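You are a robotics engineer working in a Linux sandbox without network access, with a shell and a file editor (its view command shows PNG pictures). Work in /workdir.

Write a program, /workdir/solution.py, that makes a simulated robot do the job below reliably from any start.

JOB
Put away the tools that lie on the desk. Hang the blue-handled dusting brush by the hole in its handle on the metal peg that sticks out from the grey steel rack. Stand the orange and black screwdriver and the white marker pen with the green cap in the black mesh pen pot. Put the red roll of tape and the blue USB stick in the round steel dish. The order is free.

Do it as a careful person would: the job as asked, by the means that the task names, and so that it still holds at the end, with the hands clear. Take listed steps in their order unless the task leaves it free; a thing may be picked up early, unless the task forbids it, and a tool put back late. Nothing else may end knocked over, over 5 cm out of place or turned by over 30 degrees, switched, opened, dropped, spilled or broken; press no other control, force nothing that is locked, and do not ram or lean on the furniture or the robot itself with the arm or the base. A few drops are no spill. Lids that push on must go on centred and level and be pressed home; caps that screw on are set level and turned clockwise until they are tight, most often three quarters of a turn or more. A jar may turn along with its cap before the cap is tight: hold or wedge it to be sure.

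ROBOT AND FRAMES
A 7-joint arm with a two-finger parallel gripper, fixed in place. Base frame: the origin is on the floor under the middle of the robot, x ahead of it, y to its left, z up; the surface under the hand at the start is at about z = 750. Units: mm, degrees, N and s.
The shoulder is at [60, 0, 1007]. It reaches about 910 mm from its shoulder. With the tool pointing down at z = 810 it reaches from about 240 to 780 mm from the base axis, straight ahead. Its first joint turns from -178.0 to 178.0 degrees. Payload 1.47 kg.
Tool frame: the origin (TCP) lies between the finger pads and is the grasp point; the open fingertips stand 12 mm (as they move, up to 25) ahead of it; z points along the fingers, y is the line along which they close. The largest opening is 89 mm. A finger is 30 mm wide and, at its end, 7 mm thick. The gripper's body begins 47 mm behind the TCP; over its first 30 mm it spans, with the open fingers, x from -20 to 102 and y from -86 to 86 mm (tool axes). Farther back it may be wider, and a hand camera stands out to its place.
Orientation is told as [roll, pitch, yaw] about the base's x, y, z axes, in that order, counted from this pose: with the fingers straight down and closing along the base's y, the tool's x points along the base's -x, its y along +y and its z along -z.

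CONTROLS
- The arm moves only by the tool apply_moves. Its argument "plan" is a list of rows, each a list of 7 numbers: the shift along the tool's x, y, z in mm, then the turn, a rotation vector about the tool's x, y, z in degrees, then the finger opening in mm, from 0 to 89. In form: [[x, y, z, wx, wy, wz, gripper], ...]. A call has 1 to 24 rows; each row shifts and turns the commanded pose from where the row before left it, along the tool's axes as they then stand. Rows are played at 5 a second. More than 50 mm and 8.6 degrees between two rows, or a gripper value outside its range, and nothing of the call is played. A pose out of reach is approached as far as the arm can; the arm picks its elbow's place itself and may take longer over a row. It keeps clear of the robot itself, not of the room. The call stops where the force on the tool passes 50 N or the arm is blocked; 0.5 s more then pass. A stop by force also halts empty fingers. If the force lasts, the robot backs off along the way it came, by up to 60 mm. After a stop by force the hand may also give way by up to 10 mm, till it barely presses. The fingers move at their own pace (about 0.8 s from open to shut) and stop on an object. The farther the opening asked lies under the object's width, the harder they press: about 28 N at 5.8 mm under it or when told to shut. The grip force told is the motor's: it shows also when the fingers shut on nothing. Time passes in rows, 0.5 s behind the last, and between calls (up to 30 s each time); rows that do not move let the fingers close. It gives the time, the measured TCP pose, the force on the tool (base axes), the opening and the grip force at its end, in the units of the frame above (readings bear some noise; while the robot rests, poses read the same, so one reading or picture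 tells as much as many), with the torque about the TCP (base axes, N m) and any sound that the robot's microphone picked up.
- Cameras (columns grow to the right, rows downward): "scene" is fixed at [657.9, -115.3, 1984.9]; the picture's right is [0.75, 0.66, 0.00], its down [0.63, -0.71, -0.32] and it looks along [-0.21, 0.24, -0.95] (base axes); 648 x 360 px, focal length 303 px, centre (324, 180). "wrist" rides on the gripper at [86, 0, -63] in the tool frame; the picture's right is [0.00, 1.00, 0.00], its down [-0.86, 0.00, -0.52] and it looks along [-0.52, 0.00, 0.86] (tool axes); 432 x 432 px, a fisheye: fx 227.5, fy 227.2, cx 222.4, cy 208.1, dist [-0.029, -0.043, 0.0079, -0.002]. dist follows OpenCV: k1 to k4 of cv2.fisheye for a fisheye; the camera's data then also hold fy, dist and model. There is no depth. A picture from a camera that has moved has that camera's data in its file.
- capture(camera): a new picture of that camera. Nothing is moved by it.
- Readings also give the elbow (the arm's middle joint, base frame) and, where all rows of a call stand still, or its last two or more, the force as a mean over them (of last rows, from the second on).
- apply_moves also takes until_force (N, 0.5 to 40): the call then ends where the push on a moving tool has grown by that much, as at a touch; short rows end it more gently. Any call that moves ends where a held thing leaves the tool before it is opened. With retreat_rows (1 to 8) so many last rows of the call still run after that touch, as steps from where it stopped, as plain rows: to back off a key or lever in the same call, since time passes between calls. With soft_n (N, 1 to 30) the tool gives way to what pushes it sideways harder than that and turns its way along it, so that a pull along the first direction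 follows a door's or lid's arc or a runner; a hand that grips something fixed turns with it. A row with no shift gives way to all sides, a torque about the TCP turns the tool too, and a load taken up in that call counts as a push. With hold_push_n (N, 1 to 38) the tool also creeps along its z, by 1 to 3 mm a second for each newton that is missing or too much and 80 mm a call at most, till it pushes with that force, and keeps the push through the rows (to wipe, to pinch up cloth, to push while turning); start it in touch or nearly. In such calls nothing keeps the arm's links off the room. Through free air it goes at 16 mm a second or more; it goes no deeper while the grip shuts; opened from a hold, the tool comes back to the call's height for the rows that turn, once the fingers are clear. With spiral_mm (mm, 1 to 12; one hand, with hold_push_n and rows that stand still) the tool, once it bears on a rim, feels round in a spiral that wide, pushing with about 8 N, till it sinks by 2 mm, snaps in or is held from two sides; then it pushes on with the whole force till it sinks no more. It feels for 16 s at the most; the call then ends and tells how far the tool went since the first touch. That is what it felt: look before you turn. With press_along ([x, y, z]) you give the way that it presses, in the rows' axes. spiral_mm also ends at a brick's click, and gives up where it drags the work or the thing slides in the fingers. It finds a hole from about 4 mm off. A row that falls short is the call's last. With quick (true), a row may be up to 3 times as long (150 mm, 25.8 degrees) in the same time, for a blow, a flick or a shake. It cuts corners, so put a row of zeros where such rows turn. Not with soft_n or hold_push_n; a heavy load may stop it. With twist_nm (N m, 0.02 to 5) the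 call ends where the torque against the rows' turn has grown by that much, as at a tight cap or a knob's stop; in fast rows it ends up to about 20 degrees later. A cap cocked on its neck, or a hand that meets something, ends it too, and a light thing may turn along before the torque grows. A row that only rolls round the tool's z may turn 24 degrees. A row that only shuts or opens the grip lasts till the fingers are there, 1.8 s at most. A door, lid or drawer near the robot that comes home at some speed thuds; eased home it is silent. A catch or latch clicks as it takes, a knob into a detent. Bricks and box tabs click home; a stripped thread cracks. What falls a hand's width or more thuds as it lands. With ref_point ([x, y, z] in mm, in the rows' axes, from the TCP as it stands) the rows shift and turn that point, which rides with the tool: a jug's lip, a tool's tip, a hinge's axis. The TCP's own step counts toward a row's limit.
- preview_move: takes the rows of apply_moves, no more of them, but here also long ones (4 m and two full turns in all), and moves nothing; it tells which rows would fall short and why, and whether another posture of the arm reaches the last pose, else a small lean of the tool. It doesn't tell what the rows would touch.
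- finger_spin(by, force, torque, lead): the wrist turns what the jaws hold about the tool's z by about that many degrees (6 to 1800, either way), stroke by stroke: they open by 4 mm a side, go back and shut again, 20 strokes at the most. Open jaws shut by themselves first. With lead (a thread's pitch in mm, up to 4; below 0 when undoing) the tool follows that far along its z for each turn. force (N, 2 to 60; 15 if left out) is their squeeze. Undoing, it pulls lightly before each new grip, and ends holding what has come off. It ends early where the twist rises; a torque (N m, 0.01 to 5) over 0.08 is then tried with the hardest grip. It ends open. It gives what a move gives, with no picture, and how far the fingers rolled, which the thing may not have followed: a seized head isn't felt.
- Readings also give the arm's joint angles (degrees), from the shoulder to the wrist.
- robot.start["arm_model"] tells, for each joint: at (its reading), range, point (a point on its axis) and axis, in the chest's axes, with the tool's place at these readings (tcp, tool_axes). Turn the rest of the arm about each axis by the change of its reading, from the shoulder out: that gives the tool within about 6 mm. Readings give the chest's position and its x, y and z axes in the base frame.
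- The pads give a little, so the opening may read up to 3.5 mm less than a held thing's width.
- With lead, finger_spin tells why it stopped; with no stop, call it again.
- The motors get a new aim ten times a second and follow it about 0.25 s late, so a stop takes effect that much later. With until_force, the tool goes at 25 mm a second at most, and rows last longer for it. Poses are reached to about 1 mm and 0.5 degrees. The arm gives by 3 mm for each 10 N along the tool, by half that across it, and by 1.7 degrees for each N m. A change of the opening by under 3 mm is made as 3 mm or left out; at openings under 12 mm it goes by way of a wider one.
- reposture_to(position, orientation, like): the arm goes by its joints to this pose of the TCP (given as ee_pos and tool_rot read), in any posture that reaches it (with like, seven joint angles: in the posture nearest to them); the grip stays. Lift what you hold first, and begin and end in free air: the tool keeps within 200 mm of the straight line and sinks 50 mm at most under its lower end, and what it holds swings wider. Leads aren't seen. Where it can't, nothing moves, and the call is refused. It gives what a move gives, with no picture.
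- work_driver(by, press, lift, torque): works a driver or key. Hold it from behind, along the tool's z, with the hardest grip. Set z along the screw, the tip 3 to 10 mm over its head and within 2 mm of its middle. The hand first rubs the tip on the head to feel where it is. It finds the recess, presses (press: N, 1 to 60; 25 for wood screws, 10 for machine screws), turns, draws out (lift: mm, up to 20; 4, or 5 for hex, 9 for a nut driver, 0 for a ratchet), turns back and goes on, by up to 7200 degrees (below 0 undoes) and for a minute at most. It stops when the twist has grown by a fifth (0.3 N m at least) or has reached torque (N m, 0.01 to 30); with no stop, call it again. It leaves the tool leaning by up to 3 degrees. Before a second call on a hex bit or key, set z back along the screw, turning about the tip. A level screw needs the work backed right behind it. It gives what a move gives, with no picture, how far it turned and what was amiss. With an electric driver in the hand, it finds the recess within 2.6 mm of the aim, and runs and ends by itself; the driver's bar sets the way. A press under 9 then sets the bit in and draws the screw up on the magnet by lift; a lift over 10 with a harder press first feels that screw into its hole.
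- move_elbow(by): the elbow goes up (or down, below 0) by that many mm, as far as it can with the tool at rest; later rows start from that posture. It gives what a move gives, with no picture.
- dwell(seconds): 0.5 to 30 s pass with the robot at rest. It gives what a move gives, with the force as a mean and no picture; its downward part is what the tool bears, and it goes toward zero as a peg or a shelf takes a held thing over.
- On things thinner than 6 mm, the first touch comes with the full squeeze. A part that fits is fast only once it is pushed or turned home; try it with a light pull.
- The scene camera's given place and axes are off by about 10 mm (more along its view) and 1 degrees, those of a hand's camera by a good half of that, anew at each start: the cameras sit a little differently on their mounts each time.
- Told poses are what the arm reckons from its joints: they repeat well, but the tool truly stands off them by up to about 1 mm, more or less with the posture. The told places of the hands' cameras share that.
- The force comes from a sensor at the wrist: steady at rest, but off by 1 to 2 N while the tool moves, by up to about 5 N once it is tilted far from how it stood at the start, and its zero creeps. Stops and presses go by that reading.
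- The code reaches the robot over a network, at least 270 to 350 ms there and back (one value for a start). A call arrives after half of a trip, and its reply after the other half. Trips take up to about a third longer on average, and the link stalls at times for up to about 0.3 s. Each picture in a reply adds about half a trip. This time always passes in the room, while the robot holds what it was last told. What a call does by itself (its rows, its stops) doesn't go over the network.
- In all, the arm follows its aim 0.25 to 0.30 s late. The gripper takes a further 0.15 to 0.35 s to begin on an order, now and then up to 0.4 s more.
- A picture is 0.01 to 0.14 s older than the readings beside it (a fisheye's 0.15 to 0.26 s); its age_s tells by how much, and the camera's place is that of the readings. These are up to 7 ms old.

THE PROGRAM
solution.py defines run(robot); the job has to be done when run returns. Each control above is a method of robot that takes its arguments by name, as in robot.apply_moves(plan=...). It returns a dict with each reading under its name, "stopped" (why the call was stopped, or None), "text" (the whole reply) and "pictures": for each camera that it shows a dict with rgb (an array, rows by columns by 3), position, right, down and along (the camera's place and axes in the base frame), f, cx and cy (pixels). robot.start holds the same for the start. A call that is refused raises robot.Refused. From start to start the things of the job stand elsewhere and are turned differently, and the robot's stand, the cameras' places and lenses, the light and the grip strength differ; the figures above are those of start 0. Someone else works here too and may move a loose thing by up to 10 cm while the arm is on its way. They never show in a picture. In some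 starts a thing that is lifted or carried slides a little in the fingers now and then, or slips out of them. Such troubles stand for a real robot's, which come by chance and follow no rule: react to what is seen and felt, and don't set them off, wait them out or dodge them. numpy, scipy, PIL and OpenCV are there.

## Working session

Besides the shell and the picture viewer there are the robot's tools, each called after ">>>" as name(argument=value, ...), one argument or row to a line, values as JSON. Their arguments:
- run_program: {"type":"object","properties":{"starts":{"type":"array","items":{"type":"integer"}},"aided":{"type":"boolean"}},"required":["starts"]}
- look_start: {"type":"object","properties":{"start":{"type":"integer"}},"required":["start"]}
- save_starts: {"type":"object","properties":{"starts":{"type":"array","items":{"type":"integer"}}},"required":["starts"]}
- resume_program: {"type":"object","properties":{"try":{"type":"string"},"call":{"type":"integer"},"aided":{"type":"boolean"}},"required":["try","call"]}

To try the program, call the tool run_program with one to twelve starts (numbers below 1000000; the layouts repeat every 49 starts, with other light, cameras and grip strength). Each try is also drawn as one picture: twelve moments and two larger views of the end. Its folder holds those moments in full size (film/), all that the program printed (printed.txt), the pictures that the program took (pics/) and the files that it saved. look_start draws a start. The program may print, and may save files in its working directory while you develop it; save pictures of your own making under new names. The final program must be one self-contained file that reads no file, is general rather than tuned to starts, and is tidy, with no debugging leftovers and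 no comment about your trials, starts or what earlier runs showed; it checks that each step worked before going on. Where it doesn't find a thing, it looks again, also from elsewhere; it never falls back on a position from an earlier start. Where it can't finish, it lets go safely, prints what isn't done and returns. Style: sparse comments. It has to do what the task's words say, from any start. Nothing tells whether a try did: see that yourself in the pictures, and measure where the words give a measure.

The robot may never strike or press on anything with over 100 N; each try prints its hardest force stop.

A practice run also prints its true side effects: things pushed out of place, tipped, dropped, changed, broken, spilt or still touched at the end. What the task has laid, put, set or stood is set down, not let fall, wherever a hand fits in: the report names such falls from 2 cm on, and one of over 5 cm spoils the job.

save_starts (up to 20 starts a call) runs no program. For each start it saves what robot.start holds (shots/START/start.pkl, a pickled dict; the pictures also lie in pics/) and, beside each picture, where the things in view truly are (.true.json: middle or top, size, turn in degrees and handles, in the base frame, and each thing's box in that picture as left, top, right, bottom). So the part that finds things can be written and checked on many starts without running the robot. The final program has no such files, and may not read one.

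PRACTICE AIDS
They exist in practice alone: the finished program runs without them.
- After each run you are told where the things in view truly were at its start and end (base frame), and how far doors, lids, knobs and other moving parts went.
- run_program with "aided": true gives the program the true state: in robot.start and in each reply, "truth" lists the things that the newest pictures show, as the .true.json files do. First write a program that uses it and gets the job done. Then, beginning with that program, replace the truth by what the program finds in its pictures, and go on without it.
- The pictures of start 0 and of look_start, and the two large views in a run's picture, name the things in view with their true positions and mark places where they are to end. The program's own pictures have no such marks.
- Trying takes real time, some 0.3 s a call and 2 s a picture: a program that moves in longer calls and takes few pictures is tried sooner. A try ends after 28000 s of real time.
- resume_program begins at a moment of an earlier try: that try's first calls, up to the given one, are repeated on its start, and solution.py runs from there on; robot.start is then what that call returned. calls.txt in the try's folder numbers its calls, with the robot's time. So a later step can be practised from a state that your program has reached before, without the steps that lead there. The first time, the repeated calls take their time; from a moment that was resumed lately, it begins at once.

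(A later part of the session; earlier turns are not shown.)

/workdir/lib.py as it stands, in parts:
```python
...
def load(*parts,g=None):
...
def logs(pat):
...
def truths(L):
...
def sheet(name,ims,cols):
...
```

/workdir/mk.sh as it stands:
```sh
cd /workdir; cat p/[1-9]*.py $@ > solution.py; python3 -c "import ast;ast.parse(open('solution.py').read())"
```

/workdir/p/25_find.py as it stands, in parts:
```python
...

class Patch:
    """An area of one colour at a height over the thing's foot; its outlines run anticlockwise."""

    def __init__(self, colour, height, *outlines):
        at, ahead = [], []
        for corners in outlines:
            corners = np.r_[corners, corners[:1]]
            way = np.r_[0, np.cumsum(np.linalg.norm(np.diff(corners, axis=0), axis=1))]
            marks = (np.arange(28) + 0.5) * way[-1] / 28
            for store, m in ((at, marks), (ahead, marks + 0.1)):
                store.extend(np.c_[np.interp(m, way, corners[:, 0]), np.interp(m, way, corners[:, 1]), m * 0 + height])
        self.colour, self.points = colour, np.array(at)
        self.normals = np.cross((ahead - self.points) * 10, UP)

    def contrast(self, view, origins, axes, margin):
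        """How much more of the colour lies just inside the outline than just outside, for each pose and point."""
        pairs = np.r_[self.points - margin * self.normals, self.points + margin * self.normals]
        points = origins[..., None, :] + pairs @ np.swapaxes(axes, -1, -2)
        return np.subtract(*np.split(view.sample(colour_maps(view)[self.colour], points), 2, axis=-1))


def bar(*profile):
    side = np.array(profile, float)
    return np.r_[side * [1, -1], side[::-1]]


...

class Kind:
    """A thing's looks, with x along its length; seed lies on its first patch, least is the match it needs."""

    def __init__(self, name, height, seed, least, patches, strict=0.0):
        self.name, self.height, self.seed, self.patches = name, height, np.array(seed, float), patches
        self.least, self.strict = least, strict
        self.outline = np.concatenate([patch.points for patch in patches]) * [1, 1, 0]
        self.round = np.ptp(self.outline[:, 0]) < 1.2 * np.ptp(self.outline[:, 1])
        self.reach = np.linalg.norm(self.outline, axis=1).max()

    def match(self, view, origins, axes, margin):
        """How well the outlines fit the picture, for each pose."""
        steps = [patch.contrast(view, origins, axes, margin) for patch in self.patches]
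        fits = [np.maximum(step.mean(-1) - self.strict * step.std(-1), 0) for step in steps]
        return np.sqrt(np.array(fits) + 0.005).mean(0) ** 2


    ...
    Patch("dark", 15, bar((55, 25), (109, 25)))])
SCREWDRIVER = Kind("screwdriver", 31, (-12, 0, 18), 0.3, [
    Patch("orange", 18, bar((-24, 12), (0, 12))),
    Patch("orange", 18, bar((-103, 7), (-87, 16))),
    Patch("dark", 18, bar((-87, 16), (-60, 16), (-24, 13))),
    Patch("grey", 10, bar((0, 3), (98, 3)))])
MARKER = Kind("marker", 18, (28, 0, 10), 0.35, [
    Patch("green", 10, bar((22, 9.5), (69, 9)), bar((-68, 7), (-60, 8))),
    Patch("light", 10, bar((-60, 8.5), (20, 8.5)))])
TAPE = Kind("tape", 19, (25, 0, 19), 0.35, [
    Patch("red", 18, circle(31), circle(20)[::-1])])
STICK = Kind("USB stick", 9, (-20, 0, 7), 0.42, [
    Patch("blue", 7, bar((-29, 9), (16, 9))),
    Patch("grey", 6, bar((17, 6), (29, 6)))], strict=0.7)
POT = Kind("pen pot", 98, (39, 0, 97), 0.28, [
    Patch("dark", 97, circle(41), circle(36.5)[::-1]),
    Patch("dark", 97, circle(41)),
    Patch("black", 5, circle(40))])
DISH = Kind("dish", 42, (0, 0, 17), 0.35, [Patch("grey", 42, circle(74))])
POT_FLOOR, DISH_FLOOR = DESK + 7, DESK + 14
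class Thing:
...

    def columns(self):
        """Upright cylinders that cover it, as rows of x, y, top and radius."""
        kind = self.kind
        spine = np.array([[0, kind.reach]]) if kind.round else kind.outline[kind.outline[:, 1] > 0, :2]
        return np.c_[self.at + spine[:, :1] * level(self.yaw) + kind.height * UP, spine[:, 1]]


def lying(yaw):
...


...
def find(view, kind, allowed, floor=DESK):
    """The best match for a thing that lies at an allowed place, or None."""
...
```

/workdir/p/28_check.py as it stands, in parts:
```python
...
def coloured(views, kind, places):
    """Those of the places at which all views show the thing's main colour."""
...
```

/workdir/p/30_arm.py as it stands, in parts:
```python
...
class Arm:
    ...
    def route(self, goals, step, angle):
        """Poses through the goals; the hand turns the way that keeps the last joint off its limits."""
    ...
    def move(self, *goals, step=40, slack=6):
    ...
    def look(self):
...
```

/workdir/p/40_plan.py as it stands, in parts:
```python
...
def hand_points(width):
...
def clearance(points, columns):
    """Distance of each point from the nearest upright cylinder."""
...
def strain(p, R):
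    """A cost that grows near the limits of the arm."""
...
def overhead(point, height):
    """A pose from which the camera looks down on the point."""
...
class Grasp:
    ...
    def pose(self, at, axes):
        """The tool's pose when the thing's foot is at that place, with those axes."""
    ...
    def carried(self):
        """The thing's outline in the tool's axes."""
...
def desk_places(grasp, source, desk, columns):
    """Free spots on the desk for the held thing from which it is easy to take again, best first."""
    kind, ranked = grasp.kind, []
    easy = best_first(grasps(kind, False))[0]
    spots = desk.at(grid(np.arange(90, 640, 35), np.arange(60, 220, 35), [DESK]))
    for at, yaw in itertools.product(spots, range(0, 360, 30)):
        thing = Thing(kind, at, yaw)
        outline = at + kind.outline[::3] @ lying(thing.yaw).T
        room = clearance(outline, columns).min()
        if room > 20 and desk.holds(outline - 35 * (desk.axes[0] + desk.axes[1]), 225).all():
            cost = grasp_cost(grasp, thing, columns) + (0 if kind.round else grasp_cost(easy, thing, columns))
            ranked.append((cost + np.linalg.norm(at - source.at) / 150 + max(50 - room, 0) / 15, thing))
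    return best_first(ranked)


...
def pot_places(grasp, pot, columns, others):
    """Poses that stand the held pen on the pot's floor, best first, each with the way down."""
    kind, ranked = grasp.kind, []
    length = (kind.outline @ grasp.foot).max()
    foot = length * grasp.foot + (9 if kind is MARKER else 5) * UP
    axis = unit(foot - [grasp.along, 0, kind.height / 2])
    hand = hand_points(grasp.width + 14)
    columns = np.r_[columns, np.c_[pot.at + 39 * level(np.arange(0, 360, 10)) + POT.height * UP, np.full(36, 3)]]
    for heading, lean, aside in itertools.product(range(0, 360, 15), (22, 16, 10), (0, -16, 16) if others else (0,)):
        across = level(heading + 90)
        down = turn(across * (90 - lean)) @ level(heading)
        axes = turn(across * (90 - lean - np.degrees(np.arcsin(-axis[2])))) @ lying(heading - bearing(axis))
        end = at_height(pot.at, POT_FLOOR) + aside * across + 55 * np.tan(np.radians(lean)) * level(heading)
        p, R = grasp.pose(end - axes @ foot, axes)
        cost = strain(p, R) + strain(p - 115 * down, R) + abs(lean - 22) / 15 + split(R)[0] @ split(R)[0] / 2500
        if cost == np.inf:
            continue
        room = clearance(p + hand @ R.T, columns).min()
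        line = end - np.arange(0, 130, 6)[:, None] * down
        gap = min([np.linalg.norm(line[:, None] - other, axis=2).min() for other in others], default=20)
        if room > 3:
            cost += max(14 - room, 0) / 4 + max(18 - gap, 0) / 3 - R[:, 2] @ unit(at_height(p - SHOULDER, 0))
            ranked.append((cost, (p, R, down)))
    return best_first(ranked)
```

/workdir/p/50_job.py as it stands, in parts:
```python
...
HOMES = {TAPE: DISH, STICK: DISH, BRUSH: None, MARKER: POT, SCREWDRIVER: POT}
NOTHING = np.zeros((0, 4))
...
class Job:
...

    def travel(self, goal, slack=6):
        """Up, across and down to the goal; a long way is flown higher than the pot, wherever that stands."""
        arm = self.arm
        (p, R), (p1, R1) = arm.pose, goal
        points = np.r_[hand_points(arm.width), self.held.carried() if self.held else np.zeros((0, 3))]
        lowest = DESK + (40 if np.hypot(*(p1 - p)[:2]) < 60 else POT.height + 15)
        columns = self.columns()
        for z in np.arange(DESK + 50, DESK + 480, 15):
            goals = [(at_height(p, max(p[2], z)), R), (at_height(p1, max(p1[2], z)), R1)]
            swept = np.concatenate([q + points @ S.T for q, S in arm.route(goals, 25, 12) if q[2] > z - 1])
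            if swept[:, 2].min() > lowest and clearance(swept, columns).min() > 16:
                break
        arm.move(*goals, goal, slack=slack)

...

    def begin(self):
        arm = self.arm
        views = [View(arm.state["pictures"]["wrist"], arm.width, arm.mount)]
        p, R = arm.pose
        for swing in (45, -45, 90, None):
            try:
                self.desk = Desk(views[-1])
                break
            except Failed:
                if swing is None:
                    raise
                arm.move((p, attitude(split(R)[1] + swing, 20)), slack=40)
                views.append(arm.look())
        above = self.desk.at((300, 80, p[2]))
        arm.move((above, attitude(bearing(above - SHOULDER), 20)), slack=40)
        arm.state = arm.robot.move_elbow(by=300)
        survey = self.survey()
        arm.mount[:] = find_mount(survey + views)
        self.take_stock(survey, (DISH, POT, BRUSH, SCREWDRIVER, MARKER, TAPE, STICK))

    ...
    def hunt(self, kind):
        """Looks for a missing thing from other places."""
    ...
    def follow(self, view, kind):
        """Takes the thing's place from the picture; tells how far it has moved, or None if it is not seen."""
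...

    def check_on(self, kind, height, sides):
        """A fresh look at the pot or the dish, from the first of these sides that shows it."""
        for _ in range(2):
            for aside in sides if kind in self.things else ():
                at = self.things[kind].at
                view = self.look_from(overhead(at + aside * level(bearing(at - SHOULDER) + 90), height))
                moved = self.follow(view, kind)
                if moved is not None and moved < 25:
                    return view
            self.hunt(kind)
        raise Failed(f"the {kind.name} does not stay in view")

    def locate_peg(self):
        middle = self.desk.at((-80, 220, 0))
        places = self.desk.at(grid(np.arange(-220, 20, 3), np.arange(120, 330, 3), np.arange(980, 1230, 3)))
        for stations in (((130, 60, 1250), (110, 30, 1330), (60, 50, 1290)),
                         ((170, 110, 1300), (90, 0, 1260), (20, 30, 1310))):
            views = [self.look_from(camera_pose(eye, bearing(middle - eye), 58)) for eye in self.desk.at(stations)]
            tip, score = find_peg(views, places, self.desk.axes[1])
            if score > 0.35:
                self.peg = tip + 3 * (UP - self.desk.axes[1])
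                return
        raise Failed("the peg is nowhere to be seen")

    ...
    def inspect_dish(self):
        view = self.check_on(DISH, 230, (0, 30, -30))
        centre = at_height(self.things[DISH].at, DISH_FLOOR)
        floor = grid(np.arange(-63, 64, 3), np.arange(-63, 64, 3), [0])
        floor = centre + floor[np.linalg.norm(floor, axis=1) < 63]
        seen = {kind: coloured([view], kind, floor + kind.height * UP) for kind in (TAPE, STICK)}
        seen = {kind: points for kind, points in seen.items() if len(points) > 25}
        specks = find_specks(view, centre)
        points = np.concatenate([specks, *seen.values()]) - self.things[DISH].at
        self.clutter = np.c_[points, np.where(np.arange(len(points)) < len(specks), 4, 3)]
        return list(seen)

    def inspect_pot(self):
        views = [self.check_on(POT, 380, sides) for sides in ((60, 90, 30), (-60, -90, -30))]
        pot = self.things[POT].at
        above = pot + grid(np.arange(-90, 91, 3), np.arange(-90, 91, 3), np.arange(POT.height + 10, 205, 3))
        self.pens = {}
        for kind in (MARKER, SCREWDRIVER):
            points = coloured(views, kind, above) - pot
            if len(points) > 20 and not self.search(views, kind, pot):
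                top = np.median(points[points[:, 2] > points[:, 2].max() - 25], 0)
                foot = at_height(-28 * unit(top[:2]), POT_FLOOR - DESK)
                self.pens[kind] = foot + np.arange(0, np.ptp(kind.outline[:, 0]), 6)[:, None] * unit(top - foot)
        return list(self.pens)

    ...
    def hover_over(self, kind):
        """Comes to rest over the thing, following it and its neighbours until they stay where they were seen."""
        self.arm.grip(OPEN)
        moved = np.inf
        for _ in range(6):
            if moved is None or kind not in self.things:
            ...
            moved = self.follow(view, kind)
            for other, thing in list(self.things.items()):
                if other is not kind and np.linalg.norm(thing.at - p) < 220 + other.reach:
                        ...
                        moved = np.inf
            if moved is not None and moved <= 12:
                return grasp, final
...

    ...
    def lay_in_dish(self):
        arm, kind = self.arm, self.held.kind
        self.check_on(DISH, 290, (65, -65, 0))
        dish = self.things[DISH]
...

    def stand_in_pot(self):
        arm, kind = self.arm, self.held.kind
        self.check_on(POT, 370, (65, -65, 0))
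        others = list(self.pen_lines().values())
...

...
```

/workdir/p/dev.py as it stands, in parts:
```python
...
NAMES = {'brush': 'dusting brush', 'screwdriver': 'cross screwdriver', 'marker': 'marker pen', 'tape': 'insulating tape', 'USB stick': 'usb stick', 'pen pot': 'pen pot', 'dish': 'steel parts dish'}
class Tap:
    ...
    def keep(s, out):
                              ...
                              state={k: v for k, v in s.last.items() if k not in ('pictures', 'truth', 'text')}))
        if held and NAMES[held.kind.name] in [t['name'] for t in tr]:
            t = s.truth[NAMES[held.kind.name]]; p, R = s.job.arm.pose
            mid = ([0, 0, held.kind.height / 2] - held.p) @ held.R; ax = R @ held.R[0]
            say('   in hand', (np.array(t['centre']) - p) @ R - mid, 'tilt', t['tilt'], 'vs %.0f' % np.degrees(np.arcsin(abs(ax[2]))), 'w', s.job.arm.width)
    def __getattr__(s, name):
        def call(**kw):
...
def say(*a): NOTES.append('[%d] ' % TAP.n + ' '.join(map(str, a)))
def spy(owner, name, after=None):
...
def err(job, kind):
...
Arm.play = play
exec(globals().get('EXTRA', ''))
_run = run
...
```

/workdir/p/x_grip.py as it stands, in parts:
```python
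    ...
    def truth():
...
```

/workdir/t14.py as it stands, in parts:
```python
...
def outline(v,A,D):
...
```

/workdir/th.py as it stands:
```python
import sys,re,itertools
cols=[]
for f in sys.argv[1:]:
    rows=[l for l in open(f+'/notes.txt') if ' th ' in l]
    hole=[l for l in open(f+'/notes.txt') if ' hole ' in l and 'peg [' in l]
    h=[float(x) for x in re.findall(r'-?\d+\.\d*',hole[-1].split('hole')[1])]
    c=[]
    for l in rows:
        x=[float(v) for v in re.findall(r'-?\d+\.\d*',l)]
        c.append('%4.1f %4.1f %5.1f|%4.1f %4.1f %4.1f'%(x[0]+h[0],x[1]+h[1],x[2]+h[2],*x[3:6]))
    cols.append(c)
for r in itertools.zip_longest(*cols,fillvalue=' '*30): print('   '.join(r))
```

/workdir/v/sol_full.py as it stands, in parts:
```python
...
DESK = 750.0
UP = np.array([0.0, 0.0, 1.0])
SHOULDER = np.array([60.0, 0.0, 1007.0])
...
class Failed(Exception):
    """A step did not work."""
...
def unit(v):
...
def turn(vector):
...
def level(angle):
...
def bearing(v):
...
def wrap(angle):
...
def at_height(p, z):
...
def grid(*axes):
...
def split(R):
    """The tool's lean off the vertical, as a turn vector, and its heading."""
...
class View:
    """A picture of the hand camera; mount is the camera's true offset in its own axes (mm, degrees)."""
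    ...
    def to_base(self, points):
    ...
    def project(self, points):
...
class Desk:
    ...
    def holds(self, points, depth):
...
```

```bash
cd /workdir && cat > nt.sh <<'EOF'
for d in "$@"; do echo == $d; grep -v "  feel False\|     th \|took\|    bend\|moved [0-9]$" $d/notes.txt | cut -c1-170; done
EOF
chmod +x nt.sh; ./nt.sh runs/026_start1; python3 th.py runs/026_start{1,3}; grep bend runs/026_start1/notes.txt; cat > t31.py <<'EOF'
from lib import *
load('10_base','20_view','25_find','26_desk','28_check',g=globals())
ims=[]
for name,L in logs(sys.argv[1]):
    m=L[-1]['mount']; V=lambda e:View(e['pic'],e['state']['grip_width'],m)
    E=[e for e in L if e['tag']=='check_on' and not e['held'] and abs(e['pic']['position'][2]-1130)<10]
    for a,b in list(zip(E[::2],E[1::2]))[:2]:
        T=truths([a,b]); pot=at_height(T['pen pot']['centre'],DESK); views=[V(a),V(b)]
        above = pot + grid(np.arange(-90, 91, 3), np.arange(-90, 91, 3), np.arange(POT.height + 10, 205, 3))
        print(name,a['n'],[(k.name,len(coloured(views,k,above)),[getattr(find(v,k,lambda P:np.hypot(*(P-pot)[:,:2].T)<220),'score',None) for v in views]) for k in (MARKER,SCREWDRIVER)])
        ims+=[v.rgb[60:330,80:350] for v in views]
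sheet('v/a.png',[cv2.resize(i,None,fx=1.4,fy=1.4) for i in ims],4)
EOF
python3 t31.py '026_*'
```

```text
== runs/026_start1
[12] mount [-2.   1.8  2.3 -0.2  0.1  0.2] tape 0.73 [-0.3  0.4] 0; USB stick 0.52 [-0.9 -2.2] 0; brush 0.60 [-1.  -0.1] 0; marker 0.71 [-0.5  1.4] -1; screwdriver 0.61 [
[15] inspect dish left ['tape', 'USB stick', 'brush', 'marker', 'screwdriver'] specks [[-6.0, -25.0], [-6.0, 22.0], [29.0, 2.0]] 
[16] grasp tape 0 lean [  0. -12.] yaw 0 open 82 bite 7.5 stretch 599 twist 8
[19]   follow screwdriver 0.61 [-0.9 -1. ] -1 moved None
[28]    in hand [0.9 0.4 0.9] tilt 21 vs 21 w 61.6
[32]   feel True z 789.9 F [-0.2 -0.2  0. ]
[33] let go at [522.4 349.7 789.9] lean 12 J [ 31.  29.   5. 113.   5.  27. -29.]
[38] inspect dish left ['USB stick', 'brush', 'marker', 'screwdriver'] specks [[-18.0, -2.0], [-13.0, -29.0], [-5.0, 21.0], [27.0, 1.0]] 
[39] grasp USB stick -5 lean [  0. -12.] yaw 0 open 38 bite 2.5 stretch 382 twist 62
[42]   follow pen pot 0.58 [-0.2  0.7] 0 moved None
[42]   follow brush 0.60 [-1.  -0.1] 0 moved None
[42]   follow screwdriver 0.61 [-0.9 -1. ] -1 moved None
[51]    in hand [2.9 0.3 1.2] tilt 21 vs 21 w 18.1
[55]   feel True z 800.2 F [0.2 0.3 0.5]
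[56] let go at [534.5 406.9 800.2] lean 12 J [ 42.  36.   0.  99. -14.  38.  53.]
[61] inspect dish left ['brush', 'marker', 'screwdriver'] specks [[-21.0, 19.0], [-17.0, -2.0], [-5.0, 21.0], [-2.0, -21.0], [29.0, 2.0]] 
[70] peg [-0.5 -0.   0.3]
[71] grasp brush -40.5 lean [ 0. -0.] yaw 180 open 48 bite 6.5 stretch 272 twist 89
[74]   follow dish 0.47 [-3.1 -1.2] 0 moved None
[74]   follow pen pot 0.58 [-0.2  0.7] 0 moved None
[74]   follow screwdriver 0.61 [-0.9 -1. ] -1 moved None
[84]    in hand [ 1.4 -0.2  1.9] tilt 50 vs 46 w 25.3
[87]    in hand [1.5 0.  2. ] tilt 50 vs 46 w 25.3
[87]   end score 8.4
[87] peg [ 1.2 -0.1 -0.7] hole [61.8  0.1  5.8]
[140] let go at [ 300.   413.1 1063. ] lean 72 J [ 21. -23.  54. 159.  36. -33.  -3.]
[145] inspect None left ['marker', 'screwdriver'] specks  
[146] grasp marker -54 lean [  0. -36.] yaw 0 open 38 bite 7.0 stretch 424 twist -16
[149]   follow screwdriver 0.61 [-0.9 -1. ] -1 moved None
[158]    in hand [0.1 1.1 3.1] tilt 7 vs 4 w 16.7
[162]   feel True z 889.5 F [0.1 0.5 0.4]
[163] let go at [627.  115.7 889.5] lean 32 J [ 32.  23. -11. 105. -35.  52. -77.]
[171] inspect pen pot left ['marker', 'screwdriver'] specks  {}
[171] !! FAILED in put_away the marker is not in its place [ 595.1   60.2 1030.9] [ 23.  -9. -16. 128.  -4.  29.   3.]
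[172] let go at [ 595.1   60.2 1030.9] lean 32 J [ 23.  -9. -16. 128.  -4.  29.   3.]
[182] grasp marker -54 lean [ 0. -0.] yaw 180 open 38 bite 7.0 stretch 570 twist -47
[185]   follow marker 0.45 [ 32.3 -25.3] 17 moved None
[185]   follow pen pot 0.51 [-0.4  0.8] 0 moved None
[192] grasp marker -54 lean [ -0. -14.] yaw 180 open 38 bite 7.0 stretch 588 twist -58
[195]   follow marker 0.46 [ 24.3 -36.6] 5 moved None
[195]   follow pen pot 0.51 [-0.4  0.8] 0 moved None
[195]   follow screwdriver 0.62 [-0.7 -1.1] -1 moved None
[202] grasp marker -54 lean [ -0. -14.] yaw 180 open 38 bite 7.0 stretch 587 twist -58
[205]   follow marker 0.46 [ 23.9 -36.5] 5 moved None
[205]   follow pen pot 0.51 [-0.4  0.8] 0 moved None
[205]   follow screwdriver 0.62 [-0.7 -1.1] -1 moved None
[212] grasp marker -54 lean [ -0. -14.] yaw 180 open 38 bite 7.0 stretch 588 twist -57
[215]   follow marker 0.46 [ 24.7 -37.3] 5 moved None
[215]   follow pen pot 0.51 [-0.4  0.8] 0 moved None
[215]   follow screwdriver 0.62 [-0.7 -1.1] -1 moved None
[222] grasp marker -54 lean [ -0. -14.] yaw 180 open 38 bite 7.0 stretch 588 twist -58
[225]   follow marker 0.46 [ 24.2 -37.2] 5 moved None
[225]   follow pen pot 0.51 [-0.4  0.8] 0 moved None
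[225]   follow screwdriver 0.62 [-0.7 -1.1] -1 moved None
[232] grasp marker -54 lean [ -0. -14.] yaw 180 open 38 bite 7.0 stretch 587 twist -58
[235]   follow marker 0.47 [ 24.  -36.6] 5 moved None
[235]   follow pen pot 0.51 [-0.4  0.8] 0 moved None
[235]   follow screwdriver 0.62 [-0.7 -1.1] -1 moved None
[235] !! FAILED in hover_over the marker does not stay in view [688.   28.8 868.8] [ 23.  52. -42.  66.  42.  85.  36.]
[236] let go at [688.   28.8 868.8] lean 14 J [ 23.  52. -42.  66.  42.  85.  36.]
[246] grasp screwdriver -58 lean [ 0. -0.] yaw 0 open 51 bite 13.5 stretch 432 twist -84
[249]   follow screwdriver 0.35 [-0.8 10. ] -1 moved 11
[249]   follow pen pot 0.51 [-0.5  1.1] 0 moved None
[249]   follow marker 0.45 [ 32.2 -25.8] 17 moved None
[256]    stopped: stopped in row 7: the held thing left the tool; the commanded pose is now the measured one
[256] !! FAILED in check_on the arm fell short (stopped in row 7: the held thing left the tool; the commanded pose is now the measured one) [568.5  68.6 928.2] [ 50.   6.
[258] let go at [568.7  68.4 928.2] lean 9 J [ 50.   6. -44. 121.   9.  46.  54.]
[269] grasp screwdriver -58 lean [  0. -14.] yaw 0 open 51 bite 13.5 stretch 298 twist -11
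[272]   follow pen pot 0.50 [-0.2  1.5] 0 moved None
[272]   follow marker 0.45 [ 32.4 -26.2] 17 moved None
[281]    in hand [4.4 0.1 9.8] tilt 169 vs 18 w 33.6
[285]   feel True z 914.1 F [ 0.  -0.4  0.6]
[286] let go at [629.5 147.4 913.9] lean 50 J [ 35.  26. -40. 109.  77.  68.  59.]
[294] inspect pen pot left [] specks  {'marker': [24.0, -17.0, 126.0], 'screwdriver': [15.0, 57.0, 185.0]}
[300] inspect pen pot left [] specks  {'marker': [23.0, -16.0, 126.0], 'screwdriver': [15.0, 57.0, 185.0]}
[303] inspect None left [] specks  
[306] inspect dish left [] specks [[-16.0, -1.0], [-13.0, -28.0], [-5.0, 21.0], [8.0, -10.0], [11.0, 19.0], [27.0, 2.0]] 
cpu 55
 0.6  0.5 -19.5|-0.4 -0.0  0.2   -0.4 -0.1 -18.8|-0.1  0.0  0.5
-0.4  0.1 -18.3|-0.6 -0.0  0.2   -0.3 -0.1 -18.4|-0.2  0.2  0.7
-0.2 -0.3 -16.7|-0.7  0.1  0.2    0.1 -0.2 -16.9|-0.0  0.0  0.6
-0.5 -0.1 -15.0|-0.7  0.1  0.1    0.0 -0.1 -15.4|-0.1 -0.1  0.5
 0.2 -0.4 -13.5|-0.5  0.1  0.2   -0.1 -0.1 -13.7|-0.0 -0.1  0.5
-0.1  0.0 -12.2|-0.9 -0.0  0.0   -0.1 -0.3 -12.1| 0.1 -0.0  0.4
-0.2 -0.1 -11.6|-2.4 -0.6 -1.9    0.6 -0.3 -11.4| 0.0 -0.1  0.3
-0.4 -0.6 -12.4|-0.6 -0.0  0.2    0.4 -0.4  -9.2|-0.0 -0.2  0.4
-0.8  0.0 -10.7|-0.9 -0.4 -0.0    0.2  0.0  -7.4| 0.3 -0.2  0.5
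-0.6 -0.4  -8.7|-0.7 -0.1  0.3    0.4  0.0  -6.3|-0.1 -0.0  0.3
-0.5 -0.5  -7.5|-1.2 -0.3  0.1    0.4  0.1  -4.7|-0.2  0.1  0.5
-0.8 -0.1  -5.9|-0.6 -0.6  0.2    0.2 -0.1  -3.1| 0.0  0.1  0.4
-0.6 -0.5  -4.3|-1.0 -0.2  0.2    0.3 -0.1  -1.4|-0.2 -0.0  0.3
-0.6 -0.5  -2.9|-1.2 -0.3  0.1    0.7 -0.1  -0.6|-0.3 -0.1  0.4
-0.8 -0.3  -1.4|-0.6 -0.6  0.2    0.7 -0.1   1.2|-0.0  0.2  0.5
-0.5 -0.6   0.6|-0.3 -0.1  0.2    0.3  0.0   2.9|-0.1  0.0  0.3
-0.5 -0.3   1.9|-0.2 -0.2  0.2    0.3  0.1   4.5| 0.0  0.2  0.4
-0.7 -0.4   3.3| 0.1 -0.7  0.0    0.3  0.3   4.4| 0.2 -2.2  0.4
-0.6 -0.7   4.4|-0.1 -0.0  0.1    0.6 -0.5   4.5| 0.5  2.0  0.5
-0.6 -0.5   4.4|-0.7 -2.5 -0.2    0.3 -0.2   3.5| 0.1  0.2  0.3
-0.7 -1.1   5.0|-0.0  2.2  0.3                                 
-0.7 -0.9   4.3|-0.9  0.1  0.3                                 
[110]     bend [ -1.  -24.1 -62.6] pitch 47 F [ -5.8   0.7 -12.1] 25.3
[112]     bend [ -0.2 -20.  -65.1] pitch 51 F [ -6.1   1.7 -16.5] 25.3
[114]     bend [ -1.7 -18.1 -66.6] pitch 56 F [ -3.2   0.4 -17.6] 25.3
[116]     bend [  0.3 -16.4 -67.8] pitch 58 F [ -2.1   2.2 -17.2] 25.3
[118]     bend [ -1.8 -15.2 -68.7] pitch 60 F [ -1.5  -0.4 -17.1] 25.3
[119]     bend [  0.3 -14.5 -69.4] pitch 60 F [ -1.6   3.  -18. ] 25.3
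[121]     bend [ -1.9 -12.9 -70.3] pitch 62 F [ -2.3  -0.6 -18.9] 25.3
[123]     bend [  0.9 -11.3 -70.9] pitch 64 F [  0.3   3.3 -18.3] 25.3
[125]     bend [ -2.4 -10.2 -71.4] pitch 65 F [ -0.3  -2.3 -16. ] 25.3
[126]     bend [  1.   -8.8 -71.9] pitch 65 F [  0.4   3.3 -18.6] 25.3
[128]     bend [ -2.9  -6.9 -72.8] pitch 68 F [  0.3  -1.8 -18.3] 25.3
[130]     bend [  0.9  -5.1 -73.5] pitch 70 F [  3.6   4.  -16.5] 25.3
[132]     bend [ -2.7  -3.2 -74.1] pitch 71 F [  2.5  -1.5 -16.1] 25.3
[133]     bend [  1.1  -1.5 -75.1] pitch 72 F [  3.6   3.4 -17.6] 25.3
[134]     bend [ -2.5  -0.  -75.6] pitch 71 F [  3.   -2.2 -14.9] 25.3
[135]     bend [  0.9   2.2 -76.2] pitch 72 F [  3.4   4.3 -16.9] 25.3
[136]     bend [ -2.3   4.6 -76.9] pitch 72 F [  2.8  -2.  -14.7] 25.3
[137]     bend [  0.5   7.5 -78. ] pitch 72 F [  3.1   3.5 -13. ] 25.3
[138]     bend [ -1.5  12.1 -79. ] pitch 72 F [  3.8  -0.2 -11.9] 25.3
[139]     bend [ -0.4  17.7 -80.1] pitch 72 F [ 4.8  1.4 -8.2] 25.3
026_start1 168 [('marker', 183, [np.float32(0.39394513), None]), ('screwdriver', 0, [None, np.float32(0.5704269)])]
026_start1 291 [('marker', 193, [None, None]), ('screwdriver', 1597, [None, None])]
026_start3 164 [('marker', 198, [None, np.float32(0.39341736)]), ('screwdriver', 0, [None, np.float32(0.5144152)])]
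026_start3 282 [('marker', 215, [None, np.float32(0.40353006)]), ('screwdriver', 1861, [None, np.float32(0.31169814)])]
```

View /workdir/v/a.png

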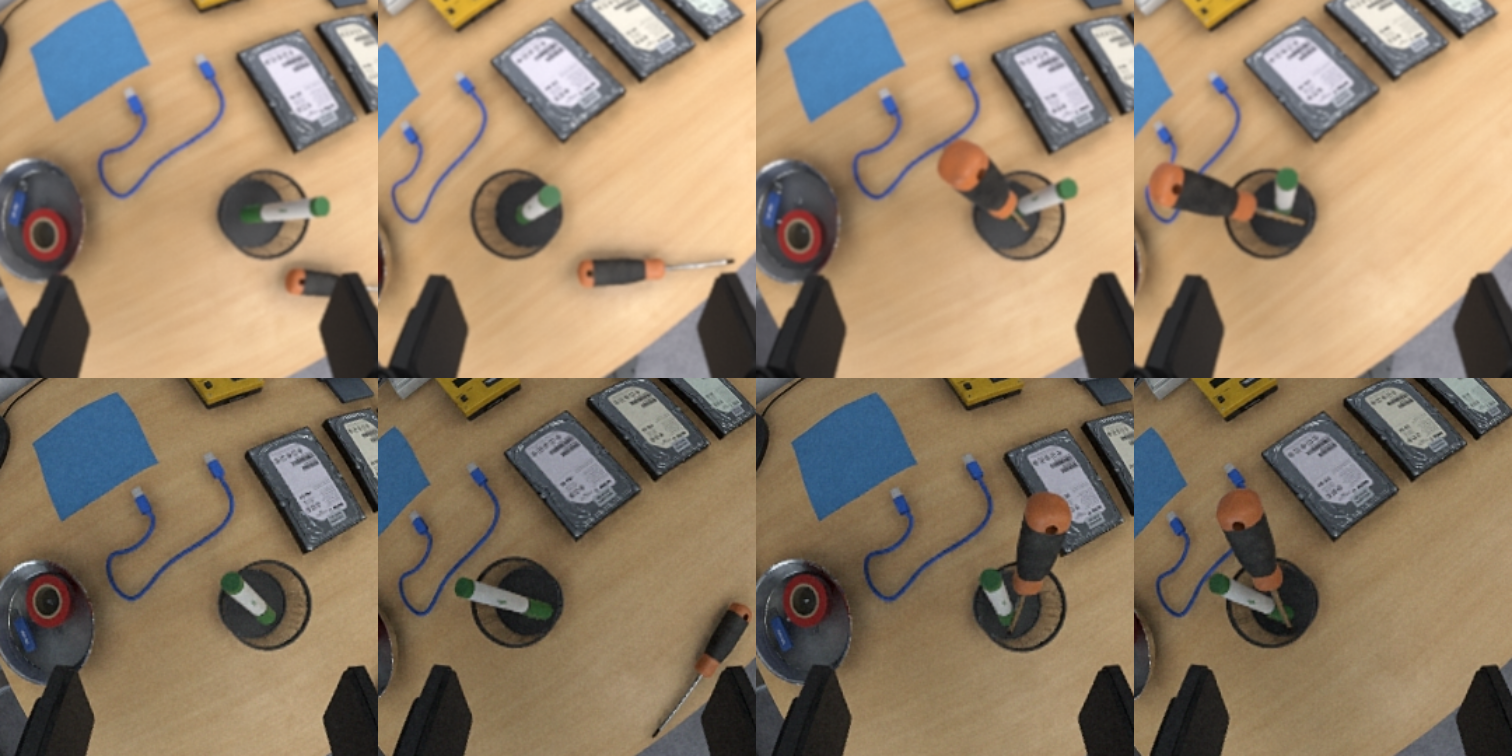

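```bash
cd /workdir && python3 - <<'EOF'
f=open('p/25_find.py').read()
old=f[f.index("class Patch:"):f.index("    def contrast(")]
f=f.replace(old,'''class Patch:
    """An area of one colour at a height over the thing's foot; its outlines run anticlockwise."""

    def __init__(self, colour, height, *outlines):
        at, ahead = [], []
        for corners in outlines:
            corners = np.r_[corners, corners[:1]] + height * UP
            way = np.r_[0, np.cumsum(np.linalg.norm(np.diff(corners[:, :2], axis=0), axis=1))]
            marks = (np.arange(28) + 0.5) * way[-1] / 28
            for store, m in ((at, marks), (ahead, marks + 0.1)):
                store.extend(np.transpose([np.interp(m, way, column) for column in corners.T]))
        self.colour, self.points = colour, np.array(at)
        self.normals = np.cross((ahead - self.points) * 10, UP)

''')
old=f[f.index("def bar("):f.index("class Kind:")]
f=f.replace(old,'''def bar(*profile, arched=(0, 0)):
    """The outline of something long, from its half widths; an arched end runs over the top of a round body."""
    side = np.c_[np.array(profile, float), np.zeros(len(profile))]
    arch = level(np.arange(30, 180, 30))
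    back, front = [np.c_[np.full(5, x), r * arch[:, 0], r * arch[:, 1] * rise] for (x, r, _), rise in zip(side[[0, -1]], arched)]
    return np.r_[side * [1, -1, 1], front[::-1], side[::-1], back]


def circle(radius):
    return radius * level(np.arange(0, 360, 10))


''')
old=f[f.index("SCREWDRIVER = Kind"):f.index("TAPE = Kind")]
f=f.replace(old,'''SCREWDRIVER = Kind("screwdriver", 31, (-12, 0, 18), 0.3, [
    Patch("orange", 14, bar((-24, 12), (0, 12), arched=(1, 0.5))),
    Patch("orange", 16, bar((-103, 7), (-87, 16), arched=(0, 1))),
    Patch("dark", 15, bar((-87, 16), (-60, 16), (-24, 13), arched=(1, 1))),
    Patch("grey", 10, bar((0, 3), (98, 3)))])
MARKER = Kind("marker", 18, (28, 0, 10), 0.35, [
    Patch("green", 9, bar((22, 9.5), (69, 9), arched=(1, 0)), bar((-68, 7), (-60, 8), arched=(0, 1))),
    Patch("light", 9, bar((-60, 8.5), (20, 8.5), arched=(1, 1)))])
''')
open('p/25_find.py','w').write(f)
EOF
cat > t32.py <<'EOF'
from lib import *
load('10_base','20_view','25_find',g=globals())
ims=[]
for k,n in ((SCREWDRIVER,'cross screwdriver'),(MARKER,'marker pen')):
  for name,L in logs('02[4-9]_*'):
    m=L[-1]['mount']; out=[]
    for e in L[1:]:
        t=truths([e]).get(n)
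        if e['held'] and e['held'][0]==k.name and e['tag']=='check_on':
            v=View(e['pic'],e['state']['grip_width'],m); im=cv2.resize(v.rgb,None,fx=1,fy=1).clip(0,255).astype(np.uint8).copy()
            _,p,R,_=e['held']
            for q in v.project(v.to_base((np.concatenate([a.points for a in k.patches])-p)@R)): cv2.circle(im,(int(q[0]+.5),int(q[1]+.5)),1,(255,255,0),-1)
            ims.append(im[:400,110:334])
        if not t or t['centre'][2]>770 or e['tag'] not in('take','hover_over'): continue
        c=np.array(t['centre']); v=View(e['pic'],88.7,m)
        if np.linalg.norm(v.tcp-c)>170: continue
        r=find(v,k,lambda P:np.hypot(*(P-c)[:,:2].T)<150)
        out.append('%.2f %s'%(r.score,np.r_[(r.at-c)@level(t['yaw']),(r.at-c)@level(t['yaw']+90),wrap(r.yaw-t['yaw'])]) if r else '--')
    print(k.name,name,' | '.join(out))
sheet('v/a.png',ims[:16],8)
EOF
python3 t32.py
```

```text
screwdriver 024_start0 0.32 [-0.1 -3.2 -0.7] | 0.52 [-2.8  0.2 -1.1]
screwdriver 025_start10 0.38 [-1.4 -0.1 -1.1]
screwdriver 025_start15 0.47 [-1.2  1.2 -0.2] | 0.47 [-0.1  0.4 -0.2] | 0.50 [-3.7  0.5 -0.6]
screwdriver 025_start2 -- | 0.48 [ 1.7  0.6 -0.6] | 0.41 [ 4.4 -0.   0.3]
screwdriver 025_start23 -- | 0.48 [-1.1 -0.7 -0.8] | 0.50 [-1.4 -1.1 -0.5]
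screwdriver 026_start1 -- | 0.38 [-1.4  0.4 -1.2] | 0.44 [-0.4  0.6  0.3]
screwdriver 026_start3 0.39 [-1.1  7.1 -2.7] | 0.47 [ 4.7  0.9 -0.3]
marker 024_start0 0.81 [-1.5  1.2 -0.6]
marker 025_start10 0.38 [-2.  -0.6 -0.9] | 0.78 [-0.7 -0.2 -0.2]
marker 025_start15 0.79 [-2.2  2.1 -0.3]
marker 025_start2 -- | 0.74 [-0.   1.2  0.3]
marker 025_start23 0.81 [-0.5  0.9 -0.2]
marker 026_start1 0.54 [-4.3 -1.8 -0.8] | 0.79 [-1.6  1.3 -0.8]
marker 026_start3 0.79 [-3.8  1.9  0.2]
```

View /workdir/v/a.png

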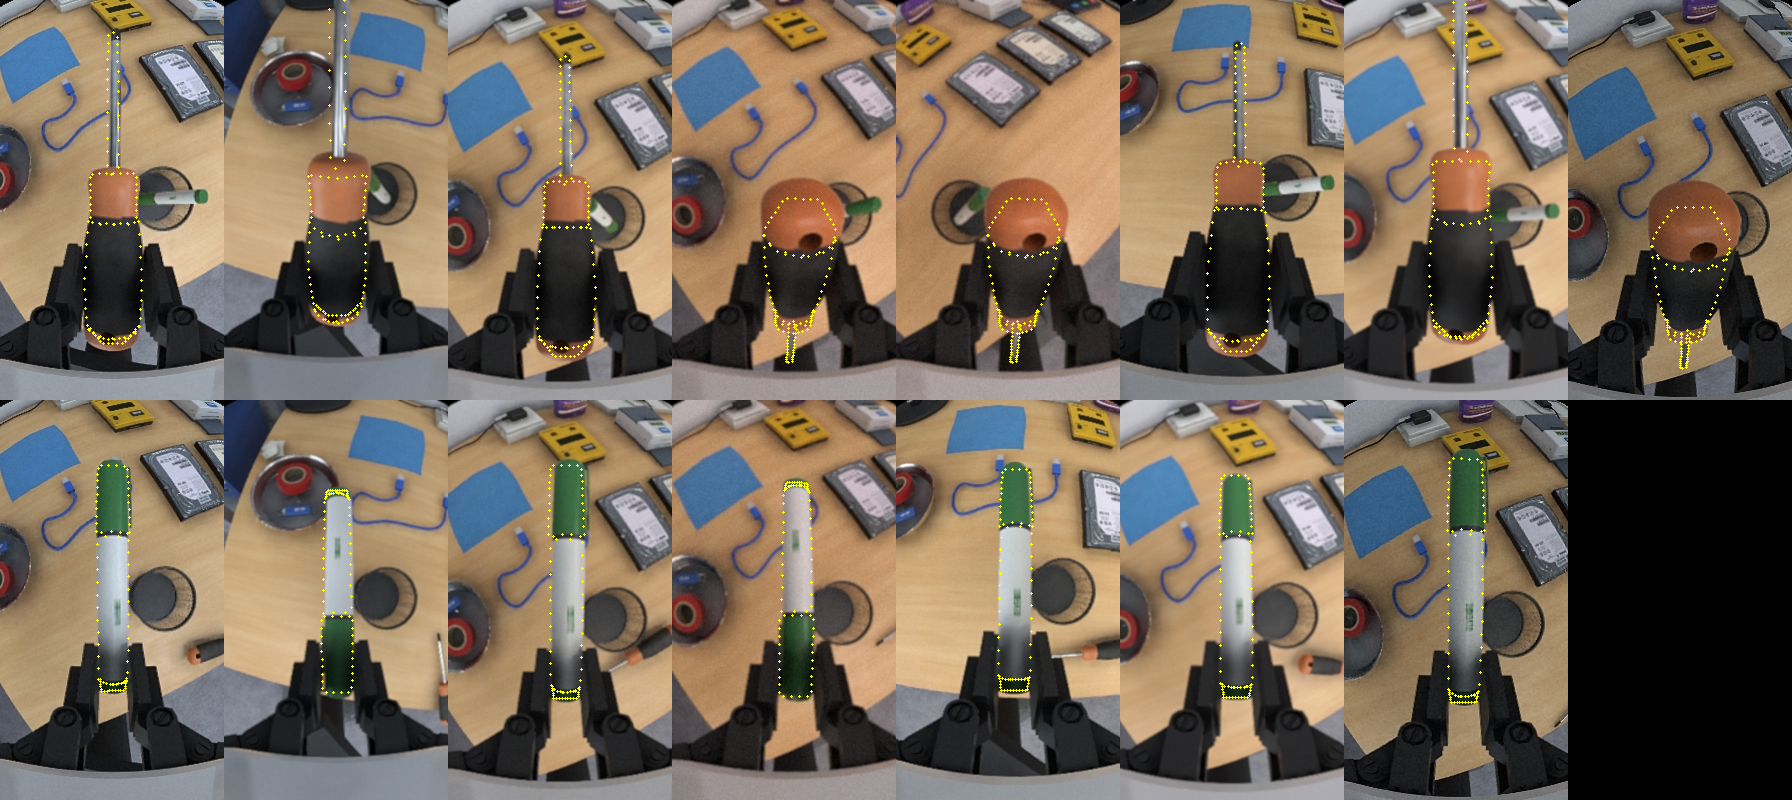

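```bash
cd /workdir && python3 - <<'EOF'
s=open('p/50_job.py').read()
old=s[s.index("    def travel(self, goal"):s.index("    def begin(self):")]
s=s.replace(old,'''    def is_clear(self, poses, lowest):
        """Whether the hand and its load keep above that height and away from everything."""
        points = np.r_[hand_points(self.arm.width), self.held.carried() if self.held else np.zeros((0, 3))]
        swept = np.concatenate([p + points @ R.T for p, R in poses])
        return swept[:, 2].min() > DESK + lowest and clearance(swept, self.columns()).min() > 15

    def travel(self, goal, slack=6):
        """Up, across and down to the goal; a long way is flown higher than the pot, wherever that stands."""
        (p, R), (p1, R1) = self.arm.pose, goal
        lowest = 40 if np.hypot(*(p1 - p)[:2]) < 190 else POT.height + 15
        for z in np.arange(DESK + 50, DESK + 480, 10):
            goals = [(at_height(p, max(p[2], z)), R), (at_height(p1, max(p1[2], z)), R1)]
            if self.is_clear([pose for pose in self.arm.route(goals, 25, 12) if pose[0][2] > z - 1], lowest):
                break
        self.arm.move(*goals, goal, slack=slack)

    # ---- looking

    def look_from(self, pose):
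        p, R = pose
        while not self.is_clear([(p, R)], 50):
            p = p + 20 * UP
        self.travel((p, R), slack=40)
        return self.arm.look()

    def search(self, views, kind, near=None):
        """The best match on the desk in any of the views, away from the other things."""
        homes = [self.things[home].columns() for home in (DISH, POT) if home in self.things and kind in HOMES]
        homes = np.concatenate(homes + [NOTHING])
        taken = np.r_[homes, self.columns(kind) * [1, 1, 1, 0.7]] if kind is STICK else homes

        def allowed(points):
            free = self.desk.holds(points, 390 if kind in HOMES else 520) & (clearance(points, taken) > 0)
            return free if near is None else free & (np.linalg.norm(points - near, axis=1) < 125 + kind.reach)

        found = filter(None, [find(view, kind, allowed) for view in views])
        found = [thing for thing in found if clearance(thing.outline(), homes).min() > -12]
        return max(found, key=lambda thing: thing.score, default=None)

''')
old=s[s.index("    def check_on(self"):s.index("    def locate_peg")]
s=s.replace(old,'''    def check_on(self, kind, height, *spots):
        """A fresh look at the pot or the dish, from the first spot (beyond it, beside it) that shows it."""
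        for _ in range(2):
            for spot in spots if kind in self.things else ():
                at = self.things[kind].at
                view = self.look_from(overhead(at + lying(bearing(at - SHOULDER))[:, :2] @ spot, height))
                moved = self.follow(view, kind)
                if moved is not None and moved < 25:
                    return view
            self.hunt(kind)
        raise Failed(f"the {kind.name} does not stay in view")

''')
s=s.replace("self.check_on(DISH, 230, (0, 30, -30))","self.check_on(DISH, 230, (0, 0), (-30, 30), (-30, -30))")
s=s.replace("views = [self.check_on(POT, 380, sides) for sides in ((60, 90, 30), (-60, -90, -30))]","views = [self.check_on(POT, 380, (0, 60 * side), (-50, 90 * side), (30, 40 * side)) for side in (1, -1)]")
s=s.replace("if len(points) > 20 and not self.search(views, kind, pot):","if len(points) > 20:")
s=s.replace("self.check_on(DISH, 290, (65, -65, 0))","self.check_on(DISH, 240, (-80, 0), (-50, -70), (-90, -30))")
s=s.replace("self.check_on(POT, 370, (65, -65, 0))","self.check_on(POT, 340, (-20, 100), (-20, -100), (-60, 70))")
old=s[s.index("            for other, thing in list(self.things.items()):"):s.index("            if moved is not None and moved <= 12:")]
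s=s.replace(old,'''            if self.neighbours_moved(view, kind) and moved is not None:
                moved = np.inf
''')
s=s.replace('''    def check_on(self, kind''','''    def neighbours_moved(self, view, kind):
        moved = False
        for other, old in list(self.things.items()):
            if other is not kind and np.linalg.norm(old.at - view.tcp) < 240 + other.reach:
                new = self.search([view], other, old.at)
                if new and new.score > 0.8 * old.score and np.linalg.norm(new.at - old.at) > 20:
                    self.things[other], moved = new, True
        return moved

    def check_on(self, kind''')
open('p/50_job.py','w').write(s)
f=open('p/25_find.py').read()
f=f.replace('''    def columns(self):
        """Upright''','''    def outline(self):
        return self.at + self.kind.outline[::3] @ lying(self.yaw).T

    def columns(self):
        """Upright''')
f=f.replace('(-12, 0, 18), 0.3, [','(-12, 0, 18), 0.26, [')
open('p/25_find.py','w').write(f)
p=open('p/40_plan.py').read()
p=p.replace("outline = at + kind.outline[::3] @ lying(thing.yaw).T","outline = thing.outline()")
old=p[p.index("        down = turn(across * (90 - lean)) @ level(heading)"):p.index("        if room > 3:")]
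p=p.replace(old,'''        axes = turn(across * (90 - lean - np.degrees(np.arcsin(-axis[2])))) @ lying(heading - bearing(axis))
        mouth = pot.at + POT.height * UP + aside * across + 3 * level(heading)
        end = at_height(pot.at, POT_FLOOR) + aside * across + 52 * np.tan(np.radians(lean)) * level(heading)
        down = unit(end - mouth)
        p, R = grasp.pose(end - axes @ foot, axes)
        cost = strain(p, R) + strain(p - 120 * down, R) + abs(lean - 22) / 15 + split(R)[0] @ split(R)[0] / 2500
        if cost == np.inf:
            continue
        room = min(clearance(p - back * down + hand @ R.T, columns).min() for back in (0, 40))
        line = np.concatenate([end - np.arange(0, 130, 6)[:, None] * way for way in (down, axes @ axis)])
        gap = min([np.linalg.norm(line[:, None] - other, axis=2).min() for other in others], default=20)
''')
open('p/40_plan.py','w').write(p)
d=open('p/dev.py').read()
old=d[d.index("        if held and NAMES[held.kind.name] in"):d.index("    def __getattr__")]
d=d.replace(old,'''        if held and NAMES[held.kind.name] in [t['name'] for t in tr]:
            t = s.truth[NAMES[held.kind.name]]; p, R = s.job.arm.pose
            mid = ([0, 0, held.kind.height / 2] - held.p) @ held.R; ax = R @ held.R[0]
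            say('   in hand', (np.array(t['centre']) - p) @ R - mid, 'tilt', t['tilt'], 'vs %.0f' % np.degrees(np.arccos(np.clip((R @ held.R[2])[2], -1, 1))), 'w', s.job.arm.width)
''')
d=d.replace("exec(globals().get('EXTRA', ''))","""_feel = Arm.feel
def feel(a, *k):
    if TAP.job.held and TAP.job.held.kind in (MARKER, SCREWDRIVER) and 'truth' in TAP.start: a.robot.capture(camera='wrist')
    return _feel(a, *k)
Arm.feel = feel
spy(Job, 'neighbours_moved', lambda j, o, *a: o and say('!! neighbours moved', '; '.join(err(j, k) for k in j.things)))""")
open('p/dev.py','w').write(d)
EOF
./mk.sh p/dev.py; cat t27.py
```

```text
from lib import *
load('10_base','20_view','25_find','26_desk','27_peg','30_arm','40_plan','50_job',g=globals())
K={'dusting brush':BRUSH,'cross screwdriver':SCREWDRIVER,'marker pen':MARKER,'insulating tape':TAPE,'usb stick':STICK,'pen pot':POT,'steel parts dish':DISH}
class Rob: pass
for s in map(int,sys.argv[1:]) if sys.argv[1:] else range(40):
    r=Rob(); r.start=pickle.load(open(f'shots/{s}/start.pkl','rb')); T={}
    for f in glob.glob(f'shots/{s}/pics/*.true.json'):
        for t in json.load(open(f))['things']: T[t['name']]=t
    j=Job(r); j.arm.reaches=lambda *g:True
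    pg=T['rack peg']; o=np.array(pg['top'])+79*level(pg['yaw'])-254*level(pg['yaw']+90)
    out='%2d %s %.1f'%(s,((j.desk.corner-o)@j.desk.axes.T)[:2].round(),j.desk.heading-90-pg['yaw']); t0=time.time()
    j.things={k:Thing(k,at_height(T[n]['centre'],750),T[n]['yaw']) for n,k in K.items()}
    for k in TOOLS:
        th=j.things[k]
        try: g,fin=j.choose_grasp(th)
        except Failed as e: out+=' | !!!! '+k.name; continue
        p,R=g.on(th); l=split(g.R)[0]
        out+=' | %s %d %s o%d'%(k.name[:2],g.along,np.round([np.degrees(np.arcsin(g.R[:,2]@(g.foot if k in(MARKER,SCREWDRIVER) else unit(g.R[:,0]*[1,1,0])))),np.degrees(np.arcsin(g.R[2,1]))]).astype(int),g.opening-g.width)+('' if fin else ' SHIFT')
        del j.things[k]
        if k in(MARKER,SCREWDRIVER):
            pl=pot_places(g,j.things[POT],j.columns(POT),list(j.in_pot.values()))
            if not pl: out+=' NOPOT'; continue
            p,R,foot,down=pl[0]; out+=' T%d L%d'%(np.linalg.norm(split(R)[0]),np.degrees(np.arccos(-down[2]))+.5)
            ow=-unit(at_height(down,0)); j.in_pot[k]=foot-(26+(foot-j.things[POT].at)@ow)*ow+np.arange(0,135,6)[:,None]*unit(.55*ow+UP)
    print(out.replace(' | US -5 [12  0] o20','').replace(' | ta 0 [12  0] o20','').replace(' | br -40 [0 0] o22','').replace(' o20',''),'%.0fs'%(time.time()-t0))
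```

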